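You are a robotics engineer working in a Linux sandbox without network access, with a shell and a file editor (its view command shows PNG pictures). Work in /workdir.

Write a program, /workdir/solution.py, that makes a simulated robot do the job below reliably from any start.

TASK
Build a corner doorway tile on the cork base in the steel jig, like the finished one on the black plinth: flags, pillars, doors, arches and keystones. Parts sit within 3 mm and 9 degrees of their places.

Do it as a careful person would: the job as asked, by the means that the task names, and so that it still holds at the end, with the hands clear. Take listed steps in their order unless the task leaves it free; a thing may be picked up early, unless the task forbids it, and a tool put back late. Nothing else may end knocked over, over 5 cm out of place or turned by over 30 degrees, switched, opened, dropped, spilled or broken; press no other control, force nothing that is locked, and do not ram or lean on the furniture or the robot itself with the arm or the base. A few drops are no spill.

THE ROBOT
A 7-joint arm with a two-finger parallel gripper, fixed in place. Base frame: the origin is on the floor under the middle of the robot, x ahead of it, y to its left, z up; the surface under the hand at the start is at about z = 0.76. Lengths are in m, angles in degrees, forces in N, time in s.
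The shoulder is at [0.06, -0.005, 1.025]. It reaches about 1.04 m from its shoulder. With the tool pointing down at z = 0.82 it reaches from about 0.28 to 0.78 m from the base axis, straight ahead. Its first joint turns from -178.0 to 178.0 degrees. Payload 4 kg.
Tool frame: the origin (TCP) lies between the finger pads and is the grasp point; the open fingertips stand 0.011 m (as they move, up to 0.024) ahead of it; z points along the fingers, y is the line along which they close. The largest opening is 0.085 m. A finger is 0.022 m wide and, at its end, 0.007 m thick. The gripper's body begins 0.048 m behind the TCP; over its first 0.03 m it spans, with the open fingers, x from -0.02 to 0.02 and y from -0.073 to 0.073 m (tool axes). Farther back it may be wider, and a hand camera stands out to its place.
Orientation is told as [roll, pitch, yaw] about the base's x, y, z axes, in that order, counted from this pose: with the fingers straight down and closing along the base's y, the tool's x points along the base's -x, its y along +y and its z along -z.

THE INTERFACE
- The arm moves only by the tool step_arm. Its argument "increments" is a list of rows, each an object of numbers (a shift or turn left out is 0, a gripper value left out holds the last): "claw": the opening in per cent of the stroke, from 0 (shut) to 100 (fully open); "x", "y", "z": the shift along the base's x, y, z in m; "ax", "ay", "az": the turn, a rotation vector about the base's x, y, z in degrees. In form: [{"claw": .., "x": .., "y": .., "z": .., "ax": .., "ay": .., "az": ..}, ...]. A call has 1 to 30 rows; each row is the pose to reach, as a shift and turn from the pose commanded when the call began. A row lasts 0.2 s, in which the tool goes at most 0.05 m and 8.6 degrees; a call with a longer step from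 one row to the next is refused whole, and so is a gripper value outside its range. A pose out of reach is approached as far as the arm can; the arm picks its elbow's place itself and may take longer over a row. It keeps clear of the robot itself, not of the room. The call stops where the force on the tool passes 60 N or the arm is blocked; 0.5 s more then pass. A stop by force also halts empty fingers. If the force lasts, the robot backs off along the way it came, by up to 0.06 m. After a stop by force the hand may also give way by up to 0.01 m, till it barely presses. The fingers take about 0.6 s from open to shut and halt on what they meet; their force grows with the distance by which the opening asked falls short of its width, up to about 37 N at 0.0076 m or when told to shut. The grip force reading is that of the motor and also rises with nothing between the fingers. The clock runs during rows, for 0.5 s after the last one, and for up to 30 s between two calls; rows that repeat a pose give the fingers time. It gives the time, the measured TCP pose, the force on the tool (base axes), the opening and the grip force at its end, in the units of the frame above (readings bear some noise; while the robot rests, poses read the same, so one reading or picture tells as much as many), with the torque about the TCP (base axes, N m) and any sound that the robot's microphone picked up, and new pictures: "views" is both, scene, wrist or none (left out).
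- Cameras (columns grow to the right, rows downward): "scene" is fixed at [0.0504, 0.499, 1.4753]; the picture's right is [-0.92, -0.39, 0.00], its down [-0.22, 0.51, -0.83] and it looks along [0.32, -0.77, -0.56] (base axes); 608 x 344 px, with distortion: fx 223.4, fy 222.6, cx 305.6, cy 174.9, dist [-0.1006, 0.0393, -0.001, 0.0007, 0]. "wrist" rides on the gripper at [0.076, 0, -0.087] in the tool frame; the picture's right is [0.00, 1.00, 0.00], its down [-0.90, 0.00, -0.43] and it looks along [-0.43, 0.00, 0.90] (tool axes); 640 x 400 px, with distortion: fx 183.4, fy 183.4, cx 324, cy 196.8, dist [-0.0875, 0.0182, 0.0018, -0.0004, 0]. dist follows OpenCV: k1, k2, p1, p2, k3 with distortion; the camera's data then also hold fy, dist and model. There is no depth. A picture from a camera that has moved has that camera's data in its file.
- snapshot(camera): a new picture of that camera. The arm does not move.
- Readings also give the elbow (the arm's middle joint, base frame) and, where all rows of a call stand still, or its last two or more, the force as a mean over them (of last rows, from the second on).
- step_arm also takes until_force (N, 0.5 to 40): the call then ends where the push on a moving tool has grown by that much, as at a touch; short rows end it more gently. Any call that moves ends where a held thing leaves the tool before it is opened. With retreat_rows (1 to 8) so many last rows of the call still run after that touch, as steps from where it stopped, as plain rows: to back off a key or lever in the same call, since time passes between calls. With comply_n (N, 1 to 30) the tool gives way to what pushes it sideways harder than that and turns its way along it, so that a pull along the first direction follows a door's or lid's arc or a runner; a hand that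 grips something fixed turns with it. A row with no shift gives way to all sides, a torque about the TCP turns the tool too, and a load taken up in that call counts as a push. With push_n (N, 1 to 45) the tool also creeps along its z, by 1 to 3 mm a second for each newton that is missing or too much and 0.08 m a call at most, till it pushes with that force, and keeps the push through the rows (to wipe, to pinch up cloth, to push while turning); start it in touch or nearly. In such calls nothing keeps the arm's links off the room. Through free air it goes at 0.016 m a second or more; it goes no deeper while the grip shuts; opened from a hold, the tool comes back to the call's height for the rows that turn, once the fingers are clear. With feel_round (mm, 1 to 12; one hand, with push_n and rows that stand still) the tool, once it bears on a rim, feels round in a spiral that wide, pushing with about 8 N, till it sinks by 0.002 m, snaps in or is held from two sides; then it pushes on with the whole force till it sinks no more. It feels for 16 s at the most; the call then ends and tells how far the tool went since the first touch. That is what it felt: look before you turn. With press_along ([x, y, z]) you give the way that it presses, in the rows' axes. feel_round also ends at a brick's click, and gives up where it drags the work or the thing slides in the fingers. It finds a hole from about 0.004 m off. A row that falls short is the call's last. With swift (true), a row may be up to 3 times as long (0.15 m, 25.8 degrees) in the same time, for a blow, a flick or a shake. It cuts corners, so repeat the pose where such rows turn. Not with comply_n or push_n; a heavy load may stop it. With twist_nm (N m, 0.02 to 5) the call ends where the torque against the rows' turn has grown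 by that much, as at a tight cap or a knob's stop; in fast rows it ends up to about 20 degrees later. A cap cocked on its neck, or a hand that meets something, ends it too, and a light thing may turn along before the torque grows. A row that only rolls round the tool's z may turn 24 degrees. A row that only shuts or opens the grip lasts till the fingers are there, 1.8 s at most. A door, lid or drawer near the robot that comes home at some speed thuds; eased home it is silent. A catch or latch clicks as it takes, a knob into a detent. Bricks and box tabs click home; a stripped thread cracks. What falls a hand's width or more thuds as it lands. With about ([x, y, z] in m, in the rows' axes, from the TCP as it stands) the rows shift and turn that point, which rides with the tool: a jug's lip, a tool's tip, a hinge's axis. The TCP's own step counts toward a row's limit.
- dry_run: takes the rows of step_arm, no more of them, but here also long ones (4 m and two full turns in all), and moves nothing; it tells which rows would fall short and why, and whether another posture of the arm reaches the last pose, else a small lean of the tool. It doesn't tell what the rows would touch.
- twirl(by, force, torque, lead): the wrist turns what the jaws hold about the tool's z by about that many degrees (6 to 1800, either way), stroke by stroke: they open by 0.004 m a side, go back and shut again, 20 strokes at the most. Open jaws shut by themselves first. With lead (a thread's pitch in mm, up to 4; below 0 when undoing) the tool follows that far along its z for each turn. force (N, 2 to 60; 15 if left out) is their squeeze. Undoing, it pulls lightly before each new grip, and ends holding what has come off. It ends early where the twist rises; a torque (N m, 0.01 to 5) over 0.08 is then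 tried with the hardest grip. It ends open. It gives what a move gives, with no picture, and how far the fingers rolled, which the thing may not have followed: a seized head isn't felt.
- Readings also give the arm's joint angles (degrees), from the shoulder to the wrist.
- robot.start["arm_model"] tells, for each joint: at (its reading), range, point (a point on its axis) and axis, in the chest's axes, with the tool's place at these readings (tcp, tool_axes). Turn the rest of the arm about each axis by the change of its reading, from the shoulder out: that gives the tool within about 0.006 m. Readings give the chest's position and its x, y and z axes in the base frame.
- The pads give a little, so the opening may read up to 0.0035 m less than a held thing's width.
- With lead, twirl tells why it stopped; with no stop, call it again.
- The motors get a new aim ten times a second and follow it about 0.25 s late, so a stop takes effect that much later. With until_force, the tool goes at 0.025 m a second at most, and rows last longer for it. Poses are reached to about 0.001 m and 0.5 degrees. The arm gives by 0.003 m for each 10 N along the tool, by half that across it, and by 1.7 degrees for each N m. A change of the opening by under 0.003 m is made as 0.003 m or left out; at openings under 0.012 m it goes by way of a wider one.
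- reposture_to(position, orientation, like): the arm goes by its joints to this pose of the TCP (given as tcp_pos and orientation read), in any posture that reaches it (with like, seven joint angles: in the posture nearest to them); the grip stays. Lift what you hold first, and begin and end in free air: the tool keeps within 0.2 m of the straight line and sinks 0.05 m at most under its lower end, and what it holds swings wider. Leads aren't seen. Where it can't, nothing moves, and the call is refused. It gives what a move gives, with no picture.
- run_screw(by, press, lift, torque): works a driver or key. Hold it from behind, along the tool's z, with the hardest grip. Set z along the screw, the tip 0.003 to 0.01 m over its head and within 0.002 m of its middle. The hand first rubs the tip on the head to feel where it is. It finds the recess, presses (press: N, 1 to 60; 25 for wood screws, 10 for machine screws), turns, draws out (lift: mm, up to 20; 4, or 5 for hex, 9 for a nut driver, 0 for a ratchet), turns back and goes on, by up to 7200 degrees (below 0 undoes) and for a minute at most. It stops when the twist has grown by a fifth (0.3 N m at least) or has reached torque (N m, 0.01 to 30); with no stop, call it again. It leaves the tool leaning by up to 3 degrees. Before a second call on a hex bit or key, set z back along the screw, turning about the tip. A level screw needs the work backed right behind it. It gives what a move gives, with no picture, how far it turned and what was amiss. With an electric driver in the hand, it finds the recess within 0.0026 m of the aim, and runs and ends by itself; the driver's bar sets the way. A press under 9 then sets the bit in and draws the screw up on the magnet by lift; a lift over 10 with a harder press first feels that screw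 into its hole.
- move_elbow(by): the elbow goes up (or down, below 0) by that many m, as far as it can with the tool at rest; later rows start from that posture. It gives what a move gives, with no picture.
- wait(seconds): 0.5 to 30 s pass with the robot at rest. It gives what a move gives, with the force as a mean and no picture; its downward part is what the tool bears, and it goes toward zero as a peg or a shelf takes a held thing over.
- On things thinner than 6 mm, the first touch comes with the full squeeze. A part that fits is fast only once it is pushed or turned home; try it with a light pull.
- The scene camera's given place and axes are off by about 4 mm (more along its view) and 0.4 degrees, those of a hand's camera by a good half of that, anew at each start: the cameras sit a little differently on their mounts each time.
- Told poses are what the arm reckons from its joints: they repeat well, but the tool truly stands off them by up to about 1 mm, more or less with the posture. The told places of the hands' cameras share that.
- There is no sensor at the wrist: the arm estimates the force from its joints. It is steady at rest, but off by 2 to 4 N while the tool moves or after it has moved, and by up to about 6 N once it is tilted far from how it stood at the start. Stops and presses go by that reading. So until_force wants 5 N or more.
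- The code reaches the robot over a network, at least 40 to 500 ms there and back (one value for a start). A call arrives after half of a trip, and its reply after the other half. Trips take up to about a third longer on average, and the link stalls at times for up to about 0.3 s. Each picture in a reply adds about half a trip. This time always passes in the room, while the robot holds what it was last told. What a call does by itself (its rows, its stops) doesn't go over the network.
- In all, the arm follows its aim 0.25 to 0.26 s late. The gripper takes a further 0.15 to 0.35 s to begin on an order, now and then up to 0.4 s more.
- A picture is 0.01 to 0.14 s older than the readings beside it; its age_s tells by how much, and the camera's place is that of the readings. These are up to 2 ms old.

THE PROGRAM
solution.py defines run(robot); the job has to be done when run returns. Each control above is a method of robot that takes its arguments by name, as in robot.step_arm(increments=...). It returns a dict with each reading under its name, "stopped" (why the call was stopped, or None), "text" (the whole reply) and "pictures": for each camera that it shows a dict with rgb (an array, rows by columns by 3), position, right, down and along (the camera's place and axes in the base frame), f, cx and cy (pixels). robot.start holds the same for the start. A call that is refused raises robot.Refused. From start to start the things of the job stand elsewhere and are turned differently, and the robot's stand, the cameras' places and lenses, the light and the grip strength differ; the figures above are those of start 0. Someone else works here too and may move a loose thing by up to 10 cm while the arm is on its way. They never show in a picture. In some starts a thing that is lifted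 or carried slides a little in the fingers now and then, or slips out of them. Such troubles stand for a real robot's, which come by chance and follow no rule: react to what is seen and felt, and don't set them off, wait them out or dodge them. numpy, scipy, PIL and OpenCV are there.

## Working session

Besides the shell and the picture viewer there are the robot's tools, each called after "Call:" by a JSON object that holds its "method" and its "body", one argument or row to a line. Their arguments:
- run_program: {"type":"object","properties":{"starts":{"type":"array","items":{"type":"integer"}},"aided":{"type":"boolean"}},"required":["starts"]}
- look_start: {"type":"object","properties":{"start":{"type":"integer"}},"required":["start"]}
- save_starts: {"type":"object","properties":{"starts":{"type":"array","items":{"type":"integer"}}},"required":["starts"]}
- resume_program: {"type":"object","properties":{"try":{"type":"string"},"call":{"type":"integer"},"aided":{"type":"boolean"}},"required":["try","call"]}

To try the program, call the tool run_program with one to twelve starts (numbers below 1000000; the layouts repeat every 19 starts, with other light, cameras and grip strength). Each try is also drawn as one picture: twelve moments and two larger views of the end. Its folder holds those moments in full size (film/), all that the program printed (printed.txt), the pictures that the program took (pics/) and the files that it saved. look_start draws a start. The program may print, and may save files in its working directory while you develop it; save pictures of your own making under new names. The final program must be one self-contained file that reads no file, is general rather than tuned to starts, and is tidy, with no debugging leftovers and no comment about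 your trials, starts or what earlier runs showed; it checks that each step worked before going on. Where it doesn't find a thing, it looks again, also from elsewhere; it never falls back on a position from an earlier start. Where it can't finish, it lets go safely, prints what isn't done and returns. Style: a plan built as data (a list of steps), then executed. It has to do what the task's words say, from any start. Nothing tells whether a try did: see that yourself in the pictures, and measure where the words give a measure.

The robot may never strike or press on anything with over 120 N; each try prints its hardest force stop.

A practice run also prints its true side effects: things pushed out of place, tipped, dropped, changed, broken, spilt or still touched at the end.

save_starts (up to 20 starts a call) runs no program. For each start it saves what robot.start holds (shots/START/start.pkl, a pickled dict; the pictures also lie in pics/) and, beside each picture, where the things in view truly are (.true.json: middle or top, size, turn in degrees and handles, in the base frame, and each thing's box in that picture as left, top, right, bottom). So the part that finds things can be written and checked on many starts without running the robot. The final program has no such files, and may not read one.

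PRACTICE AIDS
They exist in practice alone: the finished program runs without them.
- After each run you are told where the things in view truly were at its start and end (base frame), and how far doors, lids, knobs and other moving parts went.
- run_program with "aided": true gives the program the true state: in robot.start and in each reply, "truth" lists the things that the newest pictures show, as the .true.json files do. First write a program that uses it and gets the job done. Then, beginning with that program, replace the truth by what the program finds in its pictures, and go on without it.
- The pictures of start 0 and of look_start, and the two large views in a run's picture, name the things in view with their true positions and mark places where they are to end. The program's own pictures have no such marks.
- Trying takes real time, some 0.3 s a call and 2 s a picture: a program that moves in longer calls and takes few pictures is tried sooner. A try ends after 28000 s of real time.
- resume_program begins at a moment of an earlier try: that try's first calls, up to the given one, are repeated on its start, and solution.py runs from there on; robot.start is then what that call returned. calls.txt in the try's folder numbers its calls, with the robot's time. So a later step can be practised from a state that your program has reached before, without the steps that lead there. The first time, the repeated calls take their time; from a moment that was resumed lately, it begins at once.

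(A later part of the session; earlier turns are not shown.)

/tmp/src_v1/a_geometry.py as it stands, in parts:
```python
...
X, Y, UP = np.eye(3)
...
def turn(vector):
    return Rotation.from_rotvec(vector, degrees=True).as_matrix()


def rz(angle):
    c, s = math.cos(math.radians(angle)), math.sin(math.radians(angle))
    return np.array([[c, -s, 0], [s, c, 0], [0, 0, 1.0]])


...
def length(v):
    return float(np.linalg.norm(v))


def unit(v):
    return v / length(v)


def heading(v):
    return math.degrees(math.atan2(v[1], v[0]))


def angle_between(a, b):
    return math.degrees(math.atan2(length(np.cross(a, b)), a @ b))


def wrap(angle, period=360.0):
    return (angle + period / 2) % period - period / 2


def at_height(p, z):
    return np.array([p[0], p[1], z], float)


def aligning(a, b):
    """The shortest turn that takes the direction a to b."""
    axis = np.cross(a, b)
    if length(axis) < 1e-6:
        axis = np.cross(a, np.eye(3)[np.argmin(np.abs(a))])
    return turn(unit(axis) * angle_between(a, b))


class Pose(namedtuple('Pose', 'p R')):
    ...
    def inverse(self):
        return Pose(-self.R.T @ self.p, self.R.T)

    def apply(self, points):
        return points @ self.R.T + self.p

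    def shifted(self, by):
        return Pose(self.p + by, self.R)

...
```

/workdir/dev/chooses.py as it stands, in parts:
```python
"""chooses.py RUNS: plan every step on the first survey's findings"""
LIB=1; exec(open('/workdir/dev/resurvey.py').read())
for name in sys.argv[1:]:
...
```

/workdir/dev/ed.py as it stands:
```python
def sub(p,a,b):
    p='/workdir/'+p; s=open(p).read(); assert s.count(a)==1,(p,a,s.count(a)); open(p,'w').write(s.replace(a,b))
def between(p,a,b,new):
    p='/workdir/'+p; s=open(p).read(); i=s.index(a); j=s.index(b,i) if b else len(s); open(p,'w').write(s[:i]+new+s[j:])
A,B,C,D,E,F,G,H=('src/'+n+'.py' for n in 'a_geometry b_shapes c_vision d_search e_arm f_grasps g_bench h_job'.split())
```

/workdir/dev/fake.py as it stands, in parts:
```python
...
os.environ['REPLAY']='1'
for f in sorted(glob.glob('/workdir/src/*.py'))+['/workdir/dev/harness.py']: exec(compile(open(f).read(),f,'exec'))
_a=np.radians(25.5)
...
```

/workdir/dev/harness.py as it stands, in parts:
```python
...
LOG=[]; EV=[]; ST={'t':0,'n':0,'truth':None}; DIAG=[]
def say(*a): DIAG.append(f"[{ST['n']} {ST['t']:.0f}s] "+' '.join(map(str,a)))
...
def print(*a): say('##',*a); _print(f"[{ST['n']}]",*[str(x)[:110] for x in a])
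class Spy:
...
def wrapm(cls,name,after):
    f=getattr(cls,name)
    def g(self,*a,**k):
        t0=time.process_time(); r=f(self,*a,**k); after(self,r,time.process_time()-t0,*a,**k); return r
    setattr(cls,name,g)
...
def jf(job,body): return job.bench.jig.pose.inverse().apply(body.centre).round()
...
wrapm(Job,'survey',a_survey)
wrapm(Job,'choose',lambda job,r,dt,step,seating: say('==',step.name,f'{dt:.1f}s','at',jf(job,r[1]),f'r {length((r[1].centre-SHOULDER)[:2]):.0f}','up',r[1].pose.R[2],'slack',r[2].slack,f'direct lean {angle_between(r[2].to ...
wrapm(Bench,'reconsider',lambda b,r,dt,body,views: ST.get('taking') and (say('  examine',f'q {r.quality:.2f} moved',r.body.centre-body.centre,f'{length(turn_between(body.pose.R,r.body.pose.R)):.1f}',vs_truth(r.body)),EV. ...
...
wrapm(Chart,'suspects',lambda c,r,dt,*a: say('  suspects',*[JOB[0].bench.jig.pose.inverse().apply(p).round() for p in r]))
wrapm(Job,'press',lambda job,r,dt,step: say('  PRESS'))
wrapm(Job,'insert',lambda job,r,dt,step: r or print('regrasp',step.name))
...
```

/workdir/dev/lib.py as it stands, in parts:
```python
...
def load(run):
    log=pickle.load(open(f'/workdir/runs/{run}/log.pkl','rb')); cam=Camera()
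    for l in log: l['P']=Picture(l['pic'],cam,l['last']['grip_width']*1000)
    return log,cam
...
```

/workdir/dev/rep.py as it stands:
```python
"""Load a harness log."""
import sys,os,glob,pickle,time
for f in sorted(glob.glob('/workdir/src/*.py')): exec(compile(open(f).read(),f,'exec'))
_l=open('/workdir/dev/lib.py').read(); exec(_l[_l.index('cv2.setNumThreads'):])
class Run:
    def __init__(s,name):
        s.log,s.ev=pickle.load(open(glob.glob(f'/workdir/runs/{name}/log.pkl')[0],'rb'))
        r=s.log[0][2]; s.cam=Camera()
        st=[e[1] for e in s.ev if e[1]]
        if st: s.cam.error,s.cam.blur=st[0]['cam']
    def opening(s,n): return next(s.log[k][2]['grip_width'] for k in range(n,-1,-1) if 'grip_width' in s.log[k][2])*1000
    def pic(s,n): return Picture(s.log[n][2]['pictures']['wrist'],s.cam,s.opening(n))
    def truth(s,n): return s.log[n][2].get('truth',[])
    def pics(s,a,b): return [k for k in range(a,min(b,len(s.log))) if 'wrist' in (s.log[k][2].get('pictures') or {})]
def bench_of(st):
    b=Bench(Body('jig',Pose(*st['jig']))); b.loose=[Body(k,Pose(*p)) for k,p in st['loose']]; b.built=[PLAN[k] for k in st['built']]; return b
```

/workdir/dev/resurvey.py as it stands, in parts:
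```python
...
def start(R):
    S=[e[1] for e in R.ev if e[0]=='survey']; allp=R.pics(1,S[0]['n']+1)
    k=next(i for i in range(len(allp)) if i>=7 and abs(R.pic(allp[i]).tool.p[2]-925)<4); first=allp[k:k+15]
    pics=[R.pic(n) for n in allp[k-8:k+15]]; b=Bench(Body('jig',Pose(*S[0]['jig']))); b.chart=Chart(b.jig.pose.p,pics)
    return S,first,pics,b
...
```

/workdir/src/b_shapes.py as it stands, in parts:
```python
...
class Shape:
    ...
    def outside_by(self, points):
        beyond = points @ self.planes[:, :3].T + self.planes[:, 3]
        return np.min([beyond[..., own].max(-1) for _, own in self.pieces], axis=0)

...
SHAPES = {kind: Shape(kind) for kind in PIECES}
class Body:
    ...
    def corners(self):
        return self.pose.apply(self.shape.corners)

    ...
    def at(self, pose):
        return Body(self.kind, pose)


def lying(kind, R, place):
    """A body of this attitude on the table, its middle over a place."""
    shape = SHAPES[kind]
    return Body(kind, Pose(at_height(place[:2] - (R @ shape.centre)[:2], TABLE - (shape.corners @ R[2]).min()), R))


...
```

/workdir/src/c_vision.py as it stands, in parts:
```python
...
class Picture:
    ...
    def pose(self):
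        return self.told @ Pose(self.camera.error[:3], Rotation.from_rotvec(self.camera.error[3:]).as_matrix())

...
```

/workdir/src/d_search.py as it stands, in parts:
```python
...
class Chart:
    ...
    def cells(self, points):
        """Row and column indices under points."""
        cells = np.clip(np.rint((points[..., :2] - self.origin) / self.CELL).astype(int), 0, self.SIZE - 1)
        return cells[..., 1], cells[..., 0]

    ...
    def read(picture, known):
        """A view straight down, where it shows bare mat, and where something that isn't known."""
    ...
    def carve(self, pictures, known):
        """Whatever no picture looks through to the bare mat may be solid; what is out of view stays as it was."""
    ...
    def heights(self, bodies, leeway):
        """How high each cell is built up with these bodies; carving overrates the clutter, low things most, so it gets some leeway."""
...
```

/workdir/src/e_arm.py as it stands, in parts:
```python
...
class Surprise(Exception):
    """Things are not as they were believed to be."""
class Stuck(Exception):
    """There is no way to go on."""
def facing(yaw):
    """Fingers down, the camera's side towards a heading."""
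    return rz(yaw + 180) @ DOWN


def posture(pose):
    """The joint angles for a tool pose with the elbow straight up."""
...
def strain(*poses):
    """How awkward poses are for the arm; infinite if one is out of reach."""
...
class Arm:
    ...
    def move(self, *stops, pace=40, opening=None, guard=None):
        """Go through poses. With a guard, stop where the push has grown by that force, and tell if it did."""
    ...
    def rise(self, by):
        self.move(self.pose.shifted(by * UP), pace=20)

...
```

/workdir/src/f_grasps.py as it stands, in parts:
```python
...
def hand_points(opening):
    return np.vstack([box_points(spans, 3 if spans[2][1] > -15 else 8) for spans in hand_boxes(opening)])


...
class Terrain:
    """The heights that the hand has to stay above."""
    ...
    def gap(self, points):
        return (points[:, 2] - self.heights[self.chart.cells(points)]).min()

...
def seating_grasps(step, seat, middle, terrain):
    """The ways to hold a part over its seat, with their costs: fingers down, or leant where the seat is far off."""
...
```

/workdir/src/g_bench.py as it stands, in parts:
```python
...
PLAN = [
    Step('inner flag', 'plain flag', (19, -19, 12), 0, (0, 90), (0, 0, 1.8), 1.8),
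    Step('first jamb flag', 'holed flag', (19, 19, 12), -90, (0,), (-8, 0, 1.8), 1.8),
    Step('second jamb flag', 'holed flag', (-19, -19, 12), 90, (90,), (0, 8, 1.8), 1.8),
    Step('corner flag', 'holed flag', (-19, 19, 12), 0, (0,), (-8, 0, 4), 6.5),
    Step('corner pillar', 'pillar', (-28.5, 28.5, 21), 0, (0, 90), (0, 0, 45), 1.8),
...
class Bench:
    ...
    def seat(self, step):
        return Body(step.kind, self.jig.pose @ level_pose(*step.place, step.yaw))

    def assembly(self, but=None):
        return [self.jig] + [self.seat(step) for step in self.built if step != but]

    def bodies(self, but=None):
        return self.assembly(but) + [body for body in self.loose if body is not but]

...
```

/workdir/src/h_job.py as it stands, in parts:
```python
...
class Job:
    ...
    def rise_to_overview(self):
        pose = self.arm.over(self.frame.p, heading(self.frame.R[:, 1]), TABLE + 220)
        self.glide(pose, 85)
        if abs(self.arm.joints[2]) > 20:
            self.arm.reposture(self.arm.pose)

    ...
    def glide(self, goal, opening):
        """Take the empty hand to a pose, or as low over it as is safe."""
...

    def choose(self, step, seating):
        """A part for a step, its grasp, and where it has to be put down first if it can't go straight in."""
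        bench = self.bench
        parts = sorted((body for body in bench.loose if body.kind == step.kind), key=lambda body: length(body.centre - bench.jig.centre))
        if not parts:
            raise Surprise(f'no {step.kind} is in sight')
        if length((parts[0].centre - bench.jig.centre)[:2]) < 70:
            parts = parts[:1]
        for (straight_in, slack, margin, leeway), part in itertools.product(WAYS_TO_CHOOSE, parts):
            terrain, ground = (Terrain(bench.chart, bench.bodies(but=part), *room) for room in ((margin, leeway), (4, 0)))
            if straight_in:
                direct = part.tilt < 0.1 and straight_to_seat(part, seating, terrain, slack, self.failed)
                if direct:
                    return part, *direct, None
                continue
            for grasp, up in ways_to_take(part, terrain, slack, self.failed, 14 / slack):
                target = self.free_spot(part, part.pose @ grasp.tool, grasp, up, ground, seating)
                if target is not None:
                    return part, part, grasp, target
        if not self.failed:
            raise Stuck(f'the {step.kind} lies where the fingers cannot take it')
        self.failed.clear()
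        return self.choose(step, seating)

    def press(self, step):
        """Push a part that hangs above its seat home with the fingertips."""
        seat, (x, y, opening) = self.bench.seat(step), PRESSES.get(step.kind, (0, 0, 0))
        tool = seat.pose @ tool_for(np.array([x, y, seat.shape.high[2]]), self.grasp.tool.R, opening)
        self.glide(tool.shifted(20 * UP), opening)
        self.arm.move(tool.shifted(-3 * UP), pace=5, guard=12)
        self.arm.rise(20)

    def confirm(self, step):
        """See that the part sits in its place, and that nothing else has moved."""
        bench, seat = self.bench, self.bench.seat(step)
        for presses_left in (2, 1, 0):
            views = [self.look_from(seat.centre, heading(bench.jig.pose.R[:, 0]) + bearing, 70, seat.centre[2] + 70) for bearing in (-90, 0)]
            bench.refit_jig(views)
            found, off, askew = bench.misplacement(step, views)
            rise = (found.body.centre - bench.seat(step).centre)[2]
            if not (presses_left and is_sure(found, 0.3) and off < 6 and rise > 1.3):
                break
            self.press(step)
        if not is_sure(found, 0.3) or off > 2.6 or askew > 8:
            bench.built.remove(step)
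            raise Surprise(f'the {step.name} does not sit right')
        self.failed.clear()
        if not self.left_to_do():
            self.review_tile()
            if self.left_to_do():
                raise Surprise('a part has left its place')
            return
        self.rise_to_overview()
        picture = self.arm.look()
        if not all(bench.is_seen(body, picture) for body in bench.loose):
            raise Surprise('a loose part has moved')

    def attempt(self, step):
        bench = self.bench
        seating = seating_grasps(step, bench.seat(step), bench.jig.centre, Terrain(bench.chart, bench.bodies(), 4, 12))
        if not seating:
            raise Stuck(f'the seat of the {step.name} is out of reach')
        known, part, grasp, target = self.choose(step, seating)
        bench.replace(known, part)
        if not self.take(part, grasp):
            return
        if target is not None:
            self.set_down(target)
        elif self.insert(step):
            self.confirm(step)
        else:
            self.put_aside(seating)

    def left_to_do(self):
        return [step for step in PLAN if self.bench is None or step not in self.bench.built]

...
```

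Call:
{"method": "run_program", "body": {
  "starts": [336,355,321,322,324,331],
  "aided": true
}}

```text
start 336: the program ran to its end; ended at 652 s after 402 calls; force stops 0; side effects: none; picture: runs/019_start336/film.png
truly, at the start (base frame, m): holed floor flag middle [0.355, -0.527, 0.764], turned 88.0 degrees; holed floor flag middle [0.338, -0.788, 0.764], turned 71.0 degrees; holed floor flag middle [0.224, -0.547, 0.764], turned -56.0 degrees; plain floor flag middle [0.377, -0.616, 0.764], turned -58.0 degrees; corner pillar middle [0.138, -0.578, 0.798], turned -58.0 degrees; door jamb middle [0.363, -0.703, 0.788], turned 145.0 degrees; door jamb middle [0.086, -0.521, 0.788], turned -101.0 degrees; plank door middle [0.073, -0.632, 0.795], turned -169.0 degrees; plank door middle [0.065, -0.59, 0.795], turned -169.0 degrees; stone arch middle [0.286, -0.542, 0.774], turned -87.0 degrees; stone arch middle [-0.011, -0.535, 0.774], turned -99.0 degrees; ochre keystone middle [0.066, -0.707, 0.768], turned 126.0 degrees; ochre keystone middle [0.432, -0.539, 0.768], turned 167.0 degrees
truly, at the end (base frame, m): holed floor flag middle [0.201, -0.694, 0.776], turned 91.0 degrees; holed floor flag middle [0.239, -0.694, 0.776], turned 179.0 degrees; holed floor flag middle [0.239, -0.656, 0.776], turned -90.0 degrees; plain floor flag middle [0.201, -0.656, 0.776], turned -180.0 degrees; corner pillar middle [0.248, -0.704, 0.819], turned 179.0 degrees; door jamb middle [0.191, -0.703, 0.809], turned -180.0 degrees; door jamb middle [0.249, -0.647, 0.809], turned 90.0 degrees; plank door middle [0.22, -0.703, 0.811], turned -180.0 degrees; plank door middle [0.249, -0.675, 0.811], turned -91.0 degrees; stone arch middle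 [0.249, -0.667, 0.843], turned 90.0 degrees; stone arch middle [0.212, -0.704, 0.843], turned -180.0 degrees; ochre keystone middle [0.221, -0.704, 0.853], turned -180.0 degrees; ochre keystone middle [0.249, -0.676, 0.853], turned 89.0 degrees; steel tile jig middle [0.22, -0.675, 0.777], turned -180.0 degrees; slotted parts holder middle [0.069, -0.61, 0.769], turned -169.0 degrees; rough plaster cast middle [0.2, -0.81, 0.766], turned -180.0 degrees
[402] The tile is built.
calls 402 sim 652s real 761s cpu 107s feels 1
TRUTH all seated | peak force 5

start 355: the program ran to its end; ended at 747 s after 468 calls; force stops 0; side effects: none; picture: runs/019_start355/film.png
truly, at the start (base frame, m): holed floor flag middle [0.355, -0.527, 0.764], turned 88.0 degrees; holed floor flag middle [0.338, -0.788, 0.764], turned 71.0 degrees; holed floor flag middle [0.224, -0.547, 0.764], turned -56.0 degrees; plain floor flag middle [0.377, -0.616, 0.764], turned -58.0 degrees; corner pillar middle [0.138, -0.578, 0.798], turned -58.0 degrees; door jamb middle [0.362, -0.703, 0.788], turned 145.0 degrees; door jamb middle [0.086, -0.522, 0.788], turned -101.0 degrees; plank door middle [0.073, -0.632, 0.795], turned -169.0 degrees; plank door middle [0.065, -0.59, 0.795], turned -169.0 degrees; stone arch middle [0.285, -0.543, 0.774], turned -87.0 degrees; stone arch middle [-0.011, -0.535, 0.774], turned -99.0 degrees; ochre keystone middle [0.065, -0.707, 0.768], turned 126.0 degrees; ochre keystone middle [0.432, -0.539, 0.768], turned 167.0 degrees; slotted parts holder middle [0.069, -0.611, 0.769], turned -169.0 degrees; single doorway tile middle [-0.125, -0.78, 0.789], turned 180.0 degrees; steel tile jig middle [0.22, -0.675, 0.777], turned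 180.0 degrees
truly, at the end (base frame, m): holed floor flag middle [0.2, -0.694, 0.776], turned 90.0 degrees; holed floor flag middle [0.239, -0.694, 0.776], turned 179.0 degrees; holed floor flag middle [0.238, -0.656, 0.776], turned -90.0 degrees; plain floor flag middle [0.201, -0.656, 0.776], turned 180.0 degrees; corner pillar middle [0.248, -0.703, 0.819], turned 179.0 degrees; door jamb middle [0.191, -0.703, 0.809], turned -180.0 degrees; door jamb middle [0.248, -0.646, 0.809], turned 90.0 degrees; plank door middle [0.219, -0.703, 0.811], turned 180.0 degrees; plank door middle [0.249, -0.674, 0.811], turned -90.0 degrees; stone arch middle [0.248, -0.667, 0.843], turned 90.0 degrees; stone arch middle [0.211, -0.703, 0.843], turned -179.0 degrees; ochre keystone middle [0.219, -0.703, 0.853], turned -180.0 degrees; ochre keystone middle [0.248, -0.675, 0.853], turned 90.0 degrees; steel tile jig middle [0.22, -0.675, 0.777], turned -180.0 degrees; slotted parts holder middle [0.069, -0.61, 0.769], turned -168.0 degrees; rough plaster cast middle [0.2, -0.81, 0.766], turned 180.0 degrees
[89] first jamb flag: the holed flag is not in the fingers as it should be
[468] The tile is built.
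calls 468 sim 747s real 889s cpu 133s feels 3
TRUTH all seated | peak force 10

start 321: the program ran to its end; ended at 685 s after 379 calls; force stops 0; side effects: none; picture: runs/019_start321/film.png
truly, at the start (base frame, m): holed floor flag middle [0.407, -0.36, 0.764], turned -29.0 degrees; holed floor flag middle [0.443, -0.604, 0.764], turned 70.0 degrees; holed floor flag middle [0.203, -0.34, 0.764], turned 77.0 degrees; plain floor flag middle [0.397, -0.457, 0.764], turned -87.0 degrees; corner pillar middle [0.008, -0.345, 0.798], turned -83.0 degrees; door jamb middle [0.406, -0.294, 0.788], turned 78.0 degrees; door jamb middle [0.423, -0.506, 0.788], turned 46.0 degrees; plank door middle [0.074, -0.489, 0.795], turned -176.0 degrees; plank door middle [0.071, -0.447, 0.795], turned -176.0 degrees; stone arch middle [0.164, -0.428, 0.774], turned -99.0 degrees; stone arch middle [-0.011, -0.41, 0.774], turned 15.0 degrees; ochre keystone middle [0.336, -0.339, 0.768], turned 56.0 degrees; ochre keystone middle [0.468, -0.409, 0.768], turned 29.0 degrees; steel tile jig middle [0.27, -0.475, 0.777], turned 180.0 degrees; finished sample tile middle [0.575, -0.455, 0.818], turned 180.0 degrees; rough plaster cast middle [0.25, -0.61, 0.766], turned 180.0 degrees
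truly, at the end (base frame, m): holed floor flag middle [0.289, -0.456, 0.776], turned -90.0 degrees; holed floor flag middle [0.289, -0.494, 0.776], turned 180.0 degrees; holed floor flag middle [0.25, -0.494, 0.776], turned 90.0 degrees; plain floor flag middle [0.251, -0.456, 0.776], turned 179.0 degrees; corner pillar middle [0.298, -0.503, 0.819], turned 180.0 degrees; door jamb middle [0.298, -0.447, 0.809], turned 89.0 degrees; door jamb middle [0.241, -0.503, 0.809], turned -180.0 degrees; plank door middle [0.27, -0.503, 0.811], turned 180.0 degrees; stone arch middle [0.262, -0.503, 0.843], turned -180.0 degrees; stone arch middle [0.299, -0.467, 0.843], turned 90.0 degrees; ochre keystone middle [0.269, -0.503, 0.853], turned 0.0 degrees; ochre keystone middle [0.299, -0.475, 0.853], turned -90.0 degrees; steel tile jig middle [0.27, -0.475, 0.777], turned 180.0 degrees; slotted parts holder middle [0.072, -0.468, 0.769], turned -176.0 degrees; rough plaster cast middle [0.25, -0.61, 0.766], turned 180.0 degrees; stirring rod middle [0.175, -0.665, 0.763], turned -90.0 degrees
[379] The tile is built.
calls 379 sim 684s real 843s cpu 146s feels 1
TRUTH all seated | peak force 7

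start 322: the program ran to its end; ended at 679 s after 401 calls; force stops 0; side effects: none; picture: runs/019_start322/film.png
truly, at the start (base frame, m): holed floor flag middle [0.672, -0.185, 0.764], turned -41.0 degrees; holed floor flag middle [0.644, -0.072, 0.764], turned 93.0 degrees; holed floor flag middle [0.404, -0.313, 0.764], turned -112.0 degrees; plain floor flag middle [0.786, -0.13, 0.764], turned -62.0 degrees; corner pillar middle [0.326, -0.371, 0.798], turned 21.0 degrees; door jamb middle [0.26, -0.39, 0.788], turned 5.0 degrees; door jamb middle [0.646, -0.251, 0.788], turned -74.0 degrees; plank door middle [0.314, -0.272, 0.795], turned -127.0 degrees; plank door middle [0.28, -0.246, 0.795], turned -127.0 degrees; stone arch middle [0.219, -0.347, 0.774], turned 126.0 degrees; stone arch middle [0.384, -0.4, 0.774], turned 23.0 degrees; ochre keystone middle [0.527, -0.088, 0.768], turned -63.0 degrees; ochre keystone middle [0.584, -0.109, 0.768], turned 41.0 degrees; slotted parts holder middle [0.297, -0.259, 0.769], turned -127.0 degrees; single doorway tile middle [0.357, -0.534, 0.789], turned -135.0 degrees; steel tile jig middle [0.527, -0.216, 0.777], turned -135.0 degrees
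truly, at the end (base frame, m): holed floor flag middle [0.527, -0.243, 0.776], turned 135.0 degrees; holed floor flag middle [0.554, -0.216, 0.776], turned -135.0 degrees; holed floor flag middle [0.527, -0.188, 0.776], turned -46.0 degrees; plain floor flag middle [0.5, -0.216, 0.776], turned -135.0 degrees; corner pillar middle [0.567, -0.215, 0.819], turned -135.0 degrees; door jamb middle [0.527, -0.175, 0.809], turned 135.0 degrees; door jamb middle [0.527, -0.256, 0.809], turned -135.0 degrees; plank door middle [0.547, -0.236, 0.811], turned -135.0 degrees; plank door middle [0.547, -0.196, 0.811], turned -45.0 degrees; stone arch middle [0.542, -0.19, 0.843], turned 135.0 degrees; stone arch middle [0.541, -0.241, 0.843], turned -135.0 degrees; ochre keystone middle [0.547, -0.196, 0.853], turned -45.0 degrees; ochre keystone middle [0.547, -0.236, 0.853], turned 45.0 degrees; steel tile jig middle [0.527, -0.216, 0.777], turned -135.0 degrees; slotted parts holder middle [0.297, -0.259, 0.769], turned -127.0 degrees; rough plaster cast middle [0.608, -0.325, 0.766], turned -135.0 degrees
[401] The tile is built.
calls 401 sim 679s real 800s cpu 157s feels 1
TRUTH all seated | peak force 6

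start 324: the program ran to its end; ended at 742 s after 388 calls; force stops 0; side effects: none; picture: runs/019_start324/film.png
truly, at the start (base frame, m): holed floor flag middle [0.534, -0.145, 0.764], turned -102.0 degrees; holed floor flag middle [0.419, -0.24, 0.764], turned -73.0 degrees; holed floor flag middle [0.676, -0.164, 0.764], turned 103.0 degrees; plain floor flag middle [0.58, -0.022, 0.764], turned -27.0 degrees; corner pillar middle [0.47, -0.165, 0.798], turned 75.0 degrees; door jamb middle [0.294, -0.296, 0.788], turned -108.0 degrees; door jamb middle [0.309, -0.528, 0.788], turned -168.0 degrees; plank door middle [0.378, -0.427, 0.795], turned -137.0 degrees; plank door middle [0.349, -0.397, 0.795], turned -137.0 degrees; stone arch middle [0.439, -0.362, 0.774], turned 77.0 degrees; stone arch middle [0.219, -0.414, 0.774], turned 62.0 degrees; ochre keystone middle [0.574, -0.095, 0.768], turned -175.0 degrees; ochre keystone middle [0.356, -0.293, 0.768], turned 81.0 degrees; finished sample tile middle [0.728, -0.056, 0.818], turned -135.0 degrees; steel tile jig middle [0.527, -0.286, 0.777], turned -135.0 degrees
truly, at the end (base frame, m): holed floor flag middle [0.527, -0.259, 0.776], turned -45.0 degrees; holed floor flag middle [0.527, -0.314, 0.776], turned 135.0 degrees; holed floor flag middle [0.554, -0.286, 0.776], turned -134.0 degrees; plain floor flag middle [0.5, -0.287, 0.776], turned -135.0 degrees; corner pillar middle [0.568, -0.286, 0.819], turned -135.0 degrees; door jamb middle [0.527, -0.327, 0.809], turned -134.0 degrees; door jamb middle [0.527, -0.246, 0.809], turned 135.0 degrees; plank door middle [0.547, -0.307, 0.811], turned -135.0 degrees; plank door middle [0.547, -0.266, 0.811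], turned -45.0 degrees; stone arch middle [0.541, -0.313, 0.843], turned -135.0 degrees; stone arch middle [0.542, -0.261, 0.843], turned 135.0 degrees; ochre keystone middle [0.548, -0.267, 0.853], turned 135.0 degrees; ochre keystone middle [0.547, -0.308, 0.853], turned 45.0 degrees; steel tile jig middle [0.527, -0.286, 0.777], turned -135.0 degrees; slotted parts holder middle [0.363, -0.412, 0.769], turned -137.0 degrees; rough plaster cast middle [0.608, -0.396, 0.766], turned -135.0 degrees
[388] The tile is built.
calls 388 sim 742s real 874s cpu 106s feels 3
TRUTH all seated | peak force 10

start 331: the program ran to its end; ended at 723 s after 433 calls; force stops 0; side effects: none; picture: runs/019_start331/film.png
truly, at the start (base frame, m): holed floor flag middle [0.611, -0.221, 0.764], turned 152.0 degrees; holed floor flag middle [0.378, -0.452, 0.764], turned -14.0 degrees; holed floor flag middle [0.671, -0.302, 0.764], turned -146.0 degrees; plain floor flag middle [0.52, -0.114, 0.764], turned 92.0 degrees; corner pillar middle [0.218, -0.44, 0.798], turned 53.0 degrees; door jamb middle [0.409, -0.196, 0.788], turned 136.0 degrees; door jamb middle [0.19, -0.396, 0.788], turned 42.0 degrees; plank door middle [0.339, -0.364, 0.795], turned -119.0 degrees; plank door middle [0.302, -0.343, 0.795], turned -119.0 degrees; stone arch middle [0.316, -0.481, 0.774], turned 165.0 degrees; stone arch middle [0.344, -0.233, 0.774], turned -2.0 degrees; ochre keystone middle [0.545, -0.201, 0.768], turned 14.0 degrees; ochre keystone middle [0.409, -0.39, 0.768], turned -164.0 degrees; steel tile jig middle [0.492, -0.322, 0.777], turned -135.0 degrees; slotted parts holder middle [0.32, -0.353, 0.769], turned -119.0 degrees; rough plaster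 cast middle [0.573, -0.431, 0.766], turned -135.0 degrees
truly, at the end (base frame, m): holed floor flag middle [0.492, -0.349, 0.776], turned 134.0 degrees; holed floor flag middle [0.492, -0.294, 0.776], turned -45.0 degrees; holed floor flag middle [0.519, -0.322, 0.776], turned -135.0 degrees; plain floor flag middle [0.465, -0.322, 0.776], turned -135.0 degrees; corner pillar middle [0.532, -0.322, 0.819], turned -135.0 degrees; door jamb middle [0.492, -0.362, 0.809], turned -135.0 degrees; door jamb middle [0.492, -0.282, 0.809], turned 135.0 degrees; plank door middle [0.512, -0.342, 0.811], turned -135.0 degrees; plank door middle [0.512, -0.301, 0.811], turned -45.0 degrees; stone arch middle [0.506, -0.296, 0.843], turned 135.0 degrees; stone arch middle [0.506, -0.348, 0.843], turned -135.0 degrees; ochre keystone middle [0.512, -0.301, 0.853], turned -45.0 degrees; ochre keystone middle [0.512, -0.342, 0.853], turned -135.0 degrees; steel tile jig middle [0.492, -0.322, 0.777], turned -135.0 degrees; slotted parts holder middle [0.32, -0.353, 0.769], turned -118.0 degrees; rough plaster cast middle [0.573, -0.431, 0.766], turned -135.0 degrees
[312] second arch: the arch is not where it was
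[433] The tile is built.
calls 433 sim 723s real 835s cpu 127s feels 2
TRUTH all seated | peak force 9
```

View /workdir/runs/019_start336/film.png

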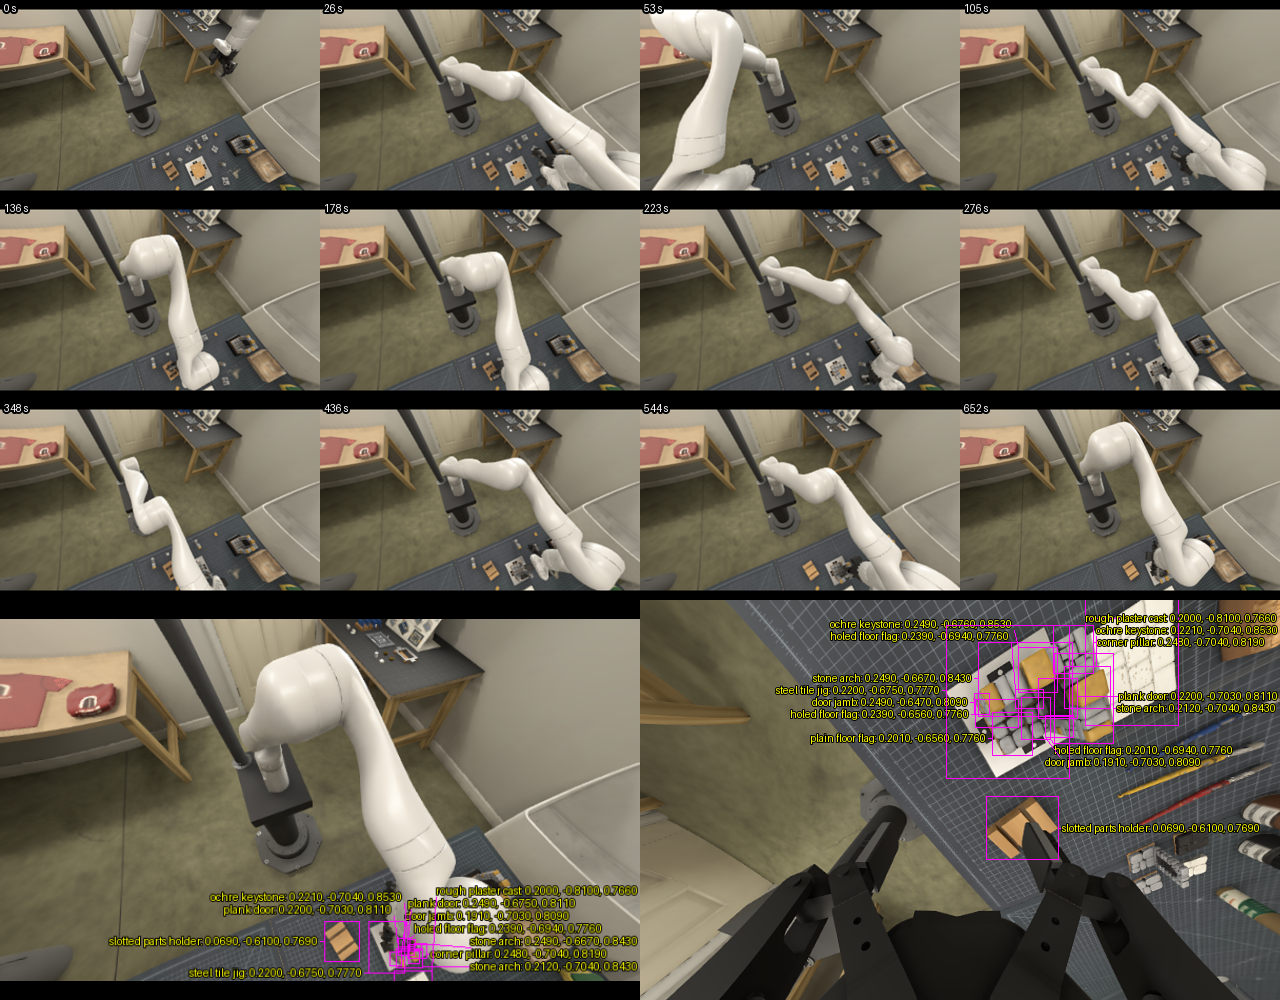

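```bash
cd /workdir; grep -h "FEEL\|CHANGED\|PRESS\|##\|lean [1-9]" runs/019_start336/diag.txt runs/019_start355/diag.txt runs/019_start324/diag.txt runs/019_start331/diag.txt | cut -c1-170
```

```text
[97 168s]   FEEL 1.5 from [ 0.1  0.5 18.5] went [ 0.  -0.4 15.9] 4s
[146 238s] == corner flag 0.1s at [   0. -120.    4.] r 577 up [0. 0. 1.] slack 7 direct lean 5
[176 284s] == corner pillar 0.1s at [ 82. -97.  38.] r 583 up [0. 0. 1.] slack 7 direct lean 10
[188 307s]   hold CHANGED [-0.7  0.7] -0.6 to seat [ 0.5  0.  29.9] truth d [-0.5 -0.9  1.9] yaw -0.3 tilt 0
[200 326s] == first jamb 0.1s at [-143.   27.   28.] r 765 up [0. 0. 1.] slack 7 direct lean 15
[247 404s] == first door 0.1s at [147. -44.  35.] r 631 up [0. 0. 1.] slack 7 direct lean 30
[271 442s] == second door 0.1s at [155. -84.  35.] r 590 up [0. 0. 1.] slack 7 direct lean 5
[298 484s] == first arch 0.2s at [ 231. -140.   14.] r 539 up [0. 0. 1.] slack 7 direct lean 30
[309 505s]   hold CHANGED [-1.5 -0.7] -2.6 to seat [ 0.2  0.2 45.4] truth d [-1.5 -0.2 -0.7] yaw -0.0 tilt 0
[346 565s] == first keystone 0.1s at [154.  33.   8.] r 707 up [0. 0. 1.] slack 7 direct lean 30
[369 601s] == second keystone 0.1s at [-212. -136.    9.] r 655 up [0. 0. 1.] slack 7 direct lean 5
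[402 652s] ## The tile is built.
[89 146s] ## first jamb flag: the holed flag is not in the fingers as it should be
[150 236s]   FEEL 1.5 from [ 0.2 -0.  18. ] went [-0.4  1.4 16.2] 5s
[171 266s]   hold CHANGED [-0.4  1.7] -3.7 to seat [-0.5 -0.8 30.5] truth d [-1.  -0.5  3. ] yaw 0.6 tilt 1
[178 291s]   FEEL 1.5 from [ 0.4 -0.6 17.9] went [-1.3  0.3 19. ] 19s
[202 324s]   hold CHANGED [0.1 2.5] 6.3 to seat [-19.  138.3   0.4] truth d [0.1 0.5 2. ] yaw -0.1 tilt 1
[206 329s] == corner flag 0.1s at [   0. -120.    4.] r 577 up [0. 0. 1.] slack 7 direct lean 5
[236 374s] == corner pillar 0.1s at [ 82. -96.  38.] r 583 up [0. 0. 1.] slack 7 direct lean 10
[260 414s] == first jamb 0.1s at [-143.   27.   28.] r 764 up [0. 0. 1.] slack 7 direct lean 15
[306 487s] == first door 0.1s at [147. -43.  34.] r 631 up [0. 0. 1.] slack 7 direct lean 30
[334 526s] == second door 0.1s at [155. -84.  35.] r 590 up [0. 0. 1.] slack 7 direct lean 5
[358 564s] == first arch 0.1s at [ 231. -140.   14.] r 539 up [0. 0. 1.] slack 7 direct lean 30
[390 620s]   hold CHANGED [ 0.4 -1.7] 1.3 to seat [ 0.9  0.2 45.3] truth d [ 0.5  0.7 -0.3] yaw 0.1 tilt 0
[404 640s] == first keystone 0.1s at [153.  33.   8.] r 707 up [0. 0. 1.] slack 7 direct lean 30
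[417 660s]   hold CHANGED [-0.4 -0.8] 0.3 to seat [-1.  -0.2 29.5] truth d [ 0.1 -0.2  0.2] yaw 0.5 tilt 1
[424 684s]   FEEL 1.5 from [-0.2 -1.1  3.7] went [3.1 0.8 2.5] 18s
[433 695s] == second keystone 0.1s at [-212. -136.    9.] r 655 up [0. 0. 1.] slack 7 direct lean 5
[468 747s] ## The tile is built.
[90 198s]   FEEL 1.5 from [-0.2 -0.1 18.5] went [ 0.2 -0.3 18.4] 19s
[213 411s]   hold CHANGED [ 1.  14.3] 1.5 to seat [ 0.1  0.1 15.7] truth d [-1.8  3.9 -2.8] yaw -0.0 tilt 0
[217 432s]   FEEL 1.5 from [ 0.1 -0.  15.2] went [-0.4 -0.1  0. ] 18s
[220 435s]   hold CHANGED [-3.1  0.2] -3.9 to seat [-0.4  0.3 30.3] truth d [-0.5  2.6 -3.6] yaw 0.1 tilt 1
[227 460s]   FEEL 2.0 from [ 0.4 -1.   3.4] went [ 1.  -1.   0.4] 18s
[294 583s]   hold CHANGED [1.2 1.1] 3.7 to seat [ 0.1  0.7 43.7] truth d [ 0.3  0.5 -0.1] yaw 0.4 tilt 4
[388 742s] ## The tile is built.
[67 148s]   FEEL 1.5 from [-0.7 -0.7  2. ] went [ 0.4 -0.1  2.4] 18s
[91 184s]   FEEL 1.5 from [-0.2  0.6 18.1] went [-0.4  0.1 16.5] 4s
[312 529s] ## second arch: the arch is not where it was
[433 723s] ## The tile is built.
```

```bash
cd /workdir; cat > dev/ontile.py <<'E'
"""ontile.py RUN step n: parts lying on the tile's floor or the jig's plate: can the planner take them?"""
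LIB=1; exec(open('/workdir/dev/resurvey.py').read())
R=Run(sys.argv[1]); S,first,pics,b=start(R); b0=bench_of(S[0]); b0.chart=b.chart; b0.chart.carve(pics,b0.bodies())
job=Job.__new__(Job); job.bench=b0; job.frame=b0.jig.pose; rng=np.random.default_rng(1); stock=list(b0.loose)
for k in map(int,sys.argv[2].split(',')):
    step=PLAN[k]; b0.built=PLAN[:k]; res=Counter(); bad=[]
    keep=[x for x in stock if x.kind=='holder' or PLAN.index(next(s for s in PLAN if s.kind==x.kind))>k and x.kind!=step.kind]
    n=0
    while n<int(sys.argv[3]):
        up=SHAPES[step.kind].rests[rng.integers(len(SHAPES[step.kind].rests))]; xy=rng.uniform(-80,80,2)
        body=lying(step.kind,rz(rng.uniform(0,360))@aligning(up,UP),b0.jig.pose.apply(np.r_[xy,0])); c=np.abs(xy).max()
        z=19.6 if c<36 else 6.4 if c<58 else 0; body=body.at(body.pose.shifted(z*UP))
        pts=body.pose.apply(body.shape.skin[::7])
        if any(x.shape.outside_by(x.pose.inverse().apply(pts)).min()<-.3 for x in b0.assembly()+keep): continue
        if z<19 and rng.random()<.7: continue
        n+=1; b0.loose=keep+[body]; job.failed=[]; t0=time.time()
        try:
            r=job.choose(step,seating_grasps(step,b0.seat(step),b0.jig.centre,Terrain(b0.chart,b0.bodies(),4,12))); res[z,'ok' if len(r)==4 else 'drag']+=1
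        except Stuck: res[z,'STUCK']+=1; bad.append((*map(int,xy),))
    print(step.name,sorted(res.items()),bad,flush=True)
E
export OMP_NUM_THREADS=1 OPENBLAS_NUM_THREADS=1; (timeout 550 python3 dev/ontile.py 019_start322 12,5,6 40 > /tmp/t1.txt & timeout 550 python3 dev/ontile.py 019_start322 10,8,3 30 > /tmp/t2.txt; wait); cat /tmp/t1.txt /tmp/t2.txt
```

```text
second keystone [((0, 'STUCK'), 1), ((0, 'ok'), 25), ((6.4, 'ok'), 4), ((19.6, 'STUCK'), 9), ((19.6, 'ok'), 1)] [(-12, 14), (-7, 13), (-1, 75), (0, -12), (8, 11), (34, 9), (-14, -2), (15, 4), (-7, 16), (32, 7)]
first jamb [((0, 'ok'), 4), ((6.4, 'ok'), 1), ((19.6, 'ok'), 35)] []
second jamb [((0, 'STUCK'), 1), ((0, 'ok'), 6), ((6.4, 'STUCK'), 1), ((6.4, 'ok'), 2), ((19.6, 'STUCK'), 1), ((19.6, 'ok'), 29)] [(6, 78), (-30, 57), (0, 15)]
second arch [((0, 'ok'), 8), ((6.4, 'ok'), 5), ((19.6, 'STUCK'), 2), ((19.6, 'ok'), 15)] [(9, -12), (5, -21)]
second door [((0, 'ok'), 8), ((6.4, 'STUCK'), 1), ((6.4, 'ok'), 5), ((19.6, 'STUCK'), 1), ((19.6, 'ok'), 15)] [(28, 45), (4, -2)]
corner flag [((0, 'ok'), 7), ((6.4, 'ok'), 4), ((19.6, 'ok'), 19)] []
```

```bash
cd /workdir; cat dev/drops.py; tail -5 runs/018_start308/diag.txt | cut -c1-250; tail -4 runs/018_start308/calls.txt; python3 - <<'E'
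exec(open('/workdir/dev/ed.py').read())
open('/workdir/'+F,'a').write('''

def way_to_drag(part, terrain, reach=40):
    """Where to set the shut fingertips on a part, and which way to draw it so that it comes out into the open."""
    hand, foot = hand_points(0), part.corners[:, 2].min()
    core = part.centre + (part.corners - part.centre) * [0.6, 0.6, 1]
    room = terrain.chart.CELL * ndimage.distance_transform_edt((terrain.heights < foot + 12) & terrain.chart.table)
    options = []
    for bearing, lean, roll in itertools.product(range(0, 360, 15), (0, 15, 30, 45), (0, 90, 180, 270)):
        pull = reach * rz(bearing) @ X
        R = turn(lean * np.cross(UP, unit(pull))) @ facing(bearing + roll)
        points = hand @ R.T
        edge = points[points[:, 2] < points[:, 2].min() + 0.3].mean(0)
        tool = Pose(at_height(part.centre, part.corners[:, 2].max()) - edge, R)
        gaps = [(terrain.gap(tool.p + points + share * pull), terrain.gap(core + share * pull)) for share in (0, 0.3, 0.6, 1)]
        if np.all(np.array(gaps) > (3, -2)):
            cost = strain(tool, tool.shifted(pull + 80 * UP)) + lean / 30 - min(room[terrain.chart.cells(part.centre + pull)], 60) / 10
            options.append((cost, tool, pull))
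    cost, tool, pull = min(options, key=lambda option: option[0], default=(math.inf, None, None))
    if cost == math.inf:
        raise Stuck(f'the {part.kind} lies where the fingers cannot get at it')
    return tool, pull
''')
between(H,"    def choose(self, step, seating):","        if length((parts[0].centre",'''    def drag_clear(self, part):
        """Draw a part that the jaws can't get round out into the open."""
        arm = self.arm
        tool, pull = way_to_drag(part, Terrain(self.bench.chart, self.bench.bodies(but=part), 2, 24))
        self.glide(tool.shifted(15 * UP), 0)
        arm.move(tool.shifted(-8 * UP), pace=5, guard=5)
        if arm.pose.p[2] - tool.p[2] < 4:
            pressed = arm.pose.shifted(-1.2 * UP)
            arm.move(pressed, pressed.shifted(pull), pace=4, guard=15)
        arm.rise(15)

    def choose(self, parts, seating):
        """One of some parts, its grasp, and where it has to be put down first if it can't go straight to its seat."""
        bench = self.bench
''')
between(H,"        if not self.failed:\n            raise Stuck(f'the {step.kind} lies","    def press(",'''        if not self.failed:
            return None
        self.failed.clear()
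        return self.choose(parts, seating)

''')
sub(H,'''        known, part, grasp, target = self.choose(step, seating)
''','''        parts = sorted((body for body in bench.loose if body.kind == step.kind), key=lambda body: length(body.centre - bench.jig.centre))
        if not parts:
            raise Surprise(f'no {step.kind} is in sight')
        choice = self.choose(parts, seating)
        if choice is None:
            self.drag_clear(parts[0])
            raise Surprise(f'the {step.kind} lay where the jaws could not take it')
        known, part, grasp, target = choice
''')
sub(H,'''            if self.left_to_do():
                raise Surprise('a part has left its place')
            return
        self.rise_to_overview()
''','''            if self.left_to_do():
                raise Surprise('a part has left its place')
        self.rise_to_overview()
''')
sub('dev/harness.py',"lambda job,r,dt,step,seating: say('==',step.name","lambda job,r,dt,parts,seating: r and say('==',job.left_to_do()[0].name")
sub('dev/harness.py',"wrapm(Job,'press'","wrapm(Job,'drag_clear',lambda job,r,dt,part: say('  DRAG from',jf(job,part),'tool z',job.bench.jig.pose.R.T@job.arm.pose.R[:,2],'forces',[l[2].get('ft_force') for l in LOG[-3:]],[l[2].get('tcp_pos') for l in LOG[-3:]],[l[2].get('stopped') for l in LOG[-3:]]))\nwrapm(Job,'press'")
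sub('dev/chooses.py',"job.choose(step,","job.choose(sorted((x for x in b0.loose if x.kind==step.kind),key=lambda x:length(x.centre-b0.jig.centre)),")
between('dev/ontile.py',"            r=job.choose(","        except Stuck",'''            r=job.choose([body],seating_grasps(step,b0.seat(step),b0.jig.centre,Terrain(b0.chart,b0.bodies(),4,12))); res[z,'ok' if r else 'drag']+=1
            if not r: t0=time.time(); tool,pull=way_to_drag(body,Terrain(b0.chart,b0.bodies(but=body),2,24)); print(xy.round(),(b0.jig.pose.R.T@pull).round(),round(angle_between(tool.R[:,2],-UP)),round(abs(tool.R[2,1]),1),f'{time.time()-t0:.0f}s',end=' | ')
''')
E
export OMP_NUM_THREADS=1 OPENBLAS_NUM_THREADS=1; (timeout 550 python3 dev/ontile.py 019_start322 12,6 40 > /tmp/t1.txt & timeout 550 python3 dev/ontile.py 019_start321 11,10,8 30 > /tmp/t2.txt; wait); cat /tmp/t1.txt /tmp/t2.txt
```

```text
# ======== dev: let parts fall on purpose
LIMIT.update(surveys=14,real=5000)
_carry=Job.carry
def carry(job,goal,margin=12):
    if 'rng' not in ST:
        ST['rng']=np.random.default_rng(int(abs(LOG[0][2]['tcp_pos'][0]*1e4)+abs(LOG[0][2]['pictures']['wrist']['f']*100)))
        g=ST['rng']; ST['drops']={int(g.choice(c)) for c in ([0,0,1,2,3],[4,4,5,6],[7,8],[9,10],[11,12])}; say('drops',ST['drops'])
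    k=PLAN.index(job.left_to_do()[0])
    if k not in ST['drops'] or length((goal.p-job.arm.pose.p)[:2])<40: return _carry(job,goal,margin)
    ST['drops'].remove(k); robot=job.arm.robot; real=robot.step_arm
    def step_arm(increments):
        del robot.step_arm
        i=int(ST['rng'].integers(1,max(2,len(increments)-2))); rows=[dict(r) for r in increments[:i+3]]; rows[min(i,len(rows)-1)]['claw']=(job.arm.opening+7)/.85
        r=real(increments=rows); say('DROP',job.held.kind,'row',i,'of',len(increments),'at',job.bench.jig.pose.inverse().apply(np.array(r['tcp_pos'])*1000).round())
        return dict(real(increments=[{'claw':0}]),stopped='DROP TEST')
    robot.step_arm=step_arm
    _carry(job,goal,margin)
Job.carry=carry
[763 1282s]     id keystone q 0.39 g 906 [ -3. -32.  10.] [ 0. -1.  0.]
[772 1311s]     id keystone q 0.68 g 2032 [ -5. -32.  32.] [ 0.1  1.  -0.1]
[772 1311s] survey 59s cpu missing [] built 12 cam [ 0.5  2.  -0.1  0.2 -0.   0. ] 1.10 [('key', -5, -32, 32, 95)]
[772 1311s] ## Stopped: the keystone lies where the fingers cannot take it.
[773 1332s] ## Not done: second keystone
770 1306.9 s snapshot
771 1311.0 s step_arm
772 1311.0 s snapshot
773 1332.5 s step_arm
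[-1. 75.] [-40.  -0.   0.] 0 0.0 0s | [ -0. -12.] [40.  0.  0.] 30 0.5 0s | second keystone [((0, 'drag'), 1), ((0, 'ok'), 25), ((6.4, 'ok'), 4), ((19.6, 'STUCK'), 8), ((19.6, 'drag'), 9), ((19.6, 'ok'), 1)] [(-12, 14), (-7, 13), (8, 11), (34, 9), (-14, -2), (15, 4), (-7, 16), (32, 7)]
[ 7. 79.] [-40.  -0.   0.] 0 0.0 0s | second jamb [((0, 'drag'), 1), ((0, 'ok'), 5), ((6.4, 'ok'), 1), ((19.6, 'ok'), 33)] []
[ -0. -12.] [40.  0.  0.] 30 0.5 1s | first keystone [((0, 'ok'), 18), ((6.4, 'ok'), 2), ((19.6, 'STUCK'), 6), ((19.6, 'drag'), 7), ((19.6, 'ok'), 3)] [(-7, 13), (-3, -18), (-12, -4), (-12, 5), (3, 6), (-2, -22)]
[ -3. -28.] [40.  0.  0.] 0 0.0 0s | [ 24. -14.] [ 20. -35.   0.] 0 0.0 0s | [  2. -27.] [ 39. -10.   0.] 0 0.0 0s | second arch [((0, 'ok'), 8), ((6.4, 'ok'), 1), ((19.6, 'drag'), 3), ((19.6, 'ok'), 18)] []
[-19.  -9.] [40.  0.  0.] 0 0.0 1s | [ 3. -8.] [ 35. -20.   0.] 30 0.5 1s | [25. -7.] [ 10. -39.   0.] 0 0.0 1s | [ 14. -27.] [ 35. -20.   0.] 0 0.0 0s | second door [((0, 'ok'), 9), ((6.4, 'ok'), 1), ((19.6, 'drag'), 4), ((19.6, 'ok'), 16)] []
```

```bash
cd /workdir; cat > /tmp/d.py <<'E'
LIB=1; exec(open('/workdir/dev/resurvey.py').read())
R=Run('019_start322'); S,first,pics,b=start(R); b0=bench_of(S[0]); b0.chart=b.chart; b0.chart.carve(pics,b0.bodies()); b0.loose=[]; b0.built=PLAN[:12]
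for margin in (0,2):
  terrain=Terrain(b0.chart,b0.bodies(),margin,24); hand=hand_points(0); J=b0.jig.pose
  for xy in [(-10,10),(-7,13),(8,11),(34,9),(-12,-2),(15,4),(0,0),(-5,-32)]:
    top=J.apply(np.r_[xy,19.6+16]); ok=[]
    for bearing,lean,roll in itertools.product(range(0,360,15),(0,15,30,45,55,65),range(0,360,30)):
        d=J.R@rz(bearing)@X; Rr=turn(lean*np.cross(UP,d))@facing(heading(d)+roll); pts=hand@Rr.T; edge=pts[pts[:,2]<pts[:,2].min()+.3].mean(0)
        if length(edge)>40: continue
        tool=Pose(top-edge,Rr); g=terrain.gap(tool.p+pts)
        if g>2: ok.append((lean,wrap(bearing),roll,round(g),round(min(strain(tool),99),1)))
    print(margin,xy,len(ok),sum(o[4]<99 for o in ok),[o for o in sorted(ok) if o[4]<99][:5])
E
python3 /tmp/d.py
```

```text
0 (-10, 10) 0 0 []
0 (-7, 13) 0 0 []
0 (8, 11) 0 0 []
0 (34, 9) 0 0 []
0 (-12, -2) 0 0 []
0 (15, 4) 9 0 []
0 (0, 0) 6 0 []
0 (-5, -32) 20 7 [(45, -15.0, 120, 16, np.float64(0.5)), (45, -15.0, 300, 16, np.float64(0.5)), (45, 15.0, 60, 16, np.float64(0.1)), (45, 15.0, 240, 16, np.float64(1.0)), (45, 30.0, 60, 12, np.float64(0.0))]
2 (-10, 10) 0 0 []
2 (-7, 13) 0 0 []
2 (8, 11) 0 0 []
2 (34, 9) 0 0 []
2 (-12, -2) 0 0 []
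2 (15, 4) 0 0 []
2 (0, 0) 1 0 []
2 (-5, -32) 0 0 []
```

```bash
cd /workdir; cat > /tmp/d.py <<'E'
LIB=1; exec(open('/workdir/dev/resurvey.py').read())
R=Run('019_start322'); S,first,pics,b=start(R); b0=bench_of(S[0]); b0.chart=b.chart; b0.chart.carve(pics,b0.bodies()); b0.loose=[]; b0.built=PLAN[:12]
terrain=Terrain(b0.chart,b0.bodies(),0,24); hand=hand_points(0); J=b0.jig.pose
top=J.apply(np.r_[0,0,19.6+16])
for bearing,lean,roll in [(-45,45,90),(-45,45,0),(-45,45,180),(-45,30,90),(-45,30,270),(-45,35,180)]:
    d=J.R@rz(bearing)@X; Rr=turn(lean*np.cross(UP,d))@facing(heading(d)+roll); pts=hand@Rr.T; edge=pts[pts[:,2]<pts[:,2].min()+.3].mean(0)
    tool=Pose(top-edge,Rr); P=tool.p+pts; g=P[:,2]-terrain.heights[b0.chart.cells(P)]; k=g.argmin()
    print(bearing,lean,roll,edge,round(g[k],1),'hand pt',hand[k],'jig',J.inverse().apply(P[k]),posture(tool))
E
python3 /tmp/d.py; python3 - <<'E'
import pickle
d=pickle.load(open('/workdir/shots/0/start.pkl','rb')); print([j.get('range') for j in (d['arm_model']['joints'] if 'joints' in d['arm_model'] else d['arm_model'])])
E
```

```text
-45 45 90 [-78.61   0.12 -24.63] -54.4 hand pt [ 13.33  57.63 -38.17] jig [ 1.74 17.11 46.47] [ -33.36   42.62    0.    117.51 -129.14   30.01   68.11]
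-45 45 0 [  9.07  -0.01 -24.63] -49.7 hand pt [-11.    -7.5   23.83] jig [-5.7  16.3  51.16] [ -41.95   39.69    0.    130.54 -130.22   38.17  -10.56]
-45 45 180 [  9.07  -0.01 -24.63] -49.7 hand pt [11.    7.5  23.83] jig [-5.7  16.3  51.16] [ -41.95   39.69    0.    130.54 -130.22   38.17  169.44]
-45 30 90 [  5.42  -0.01 -24.39] -57.8 hand pt [11.   -7.5  23.83] jig [-1.41 16.96 43.1 ] [-35.03  34.62   0.   119.71 -88.84  16.64  29.97]
-45 30 270 [  5.42  -0.01 -24.39] -57.8 hand pt [-11.     7.5   23.83] jig [-1.41 16.96 43.1 ] [ -35.03   34.62    0.    119.71  -88.84   16.64 -150.03]
-45 35 180 [  4.66  -0.01 -25.83] -54.3 hand pt [ 8.25  7.5  23.83] jig [-5.85 16.45 46.64] [ -37.05   35.4     0.    123.4  -110.82   21.65  143.9 ]Traceback (most recent call last):
  File "<stdin>", line 2, in <module>
AttributeError: 'str' object has no attribute 'get'
```

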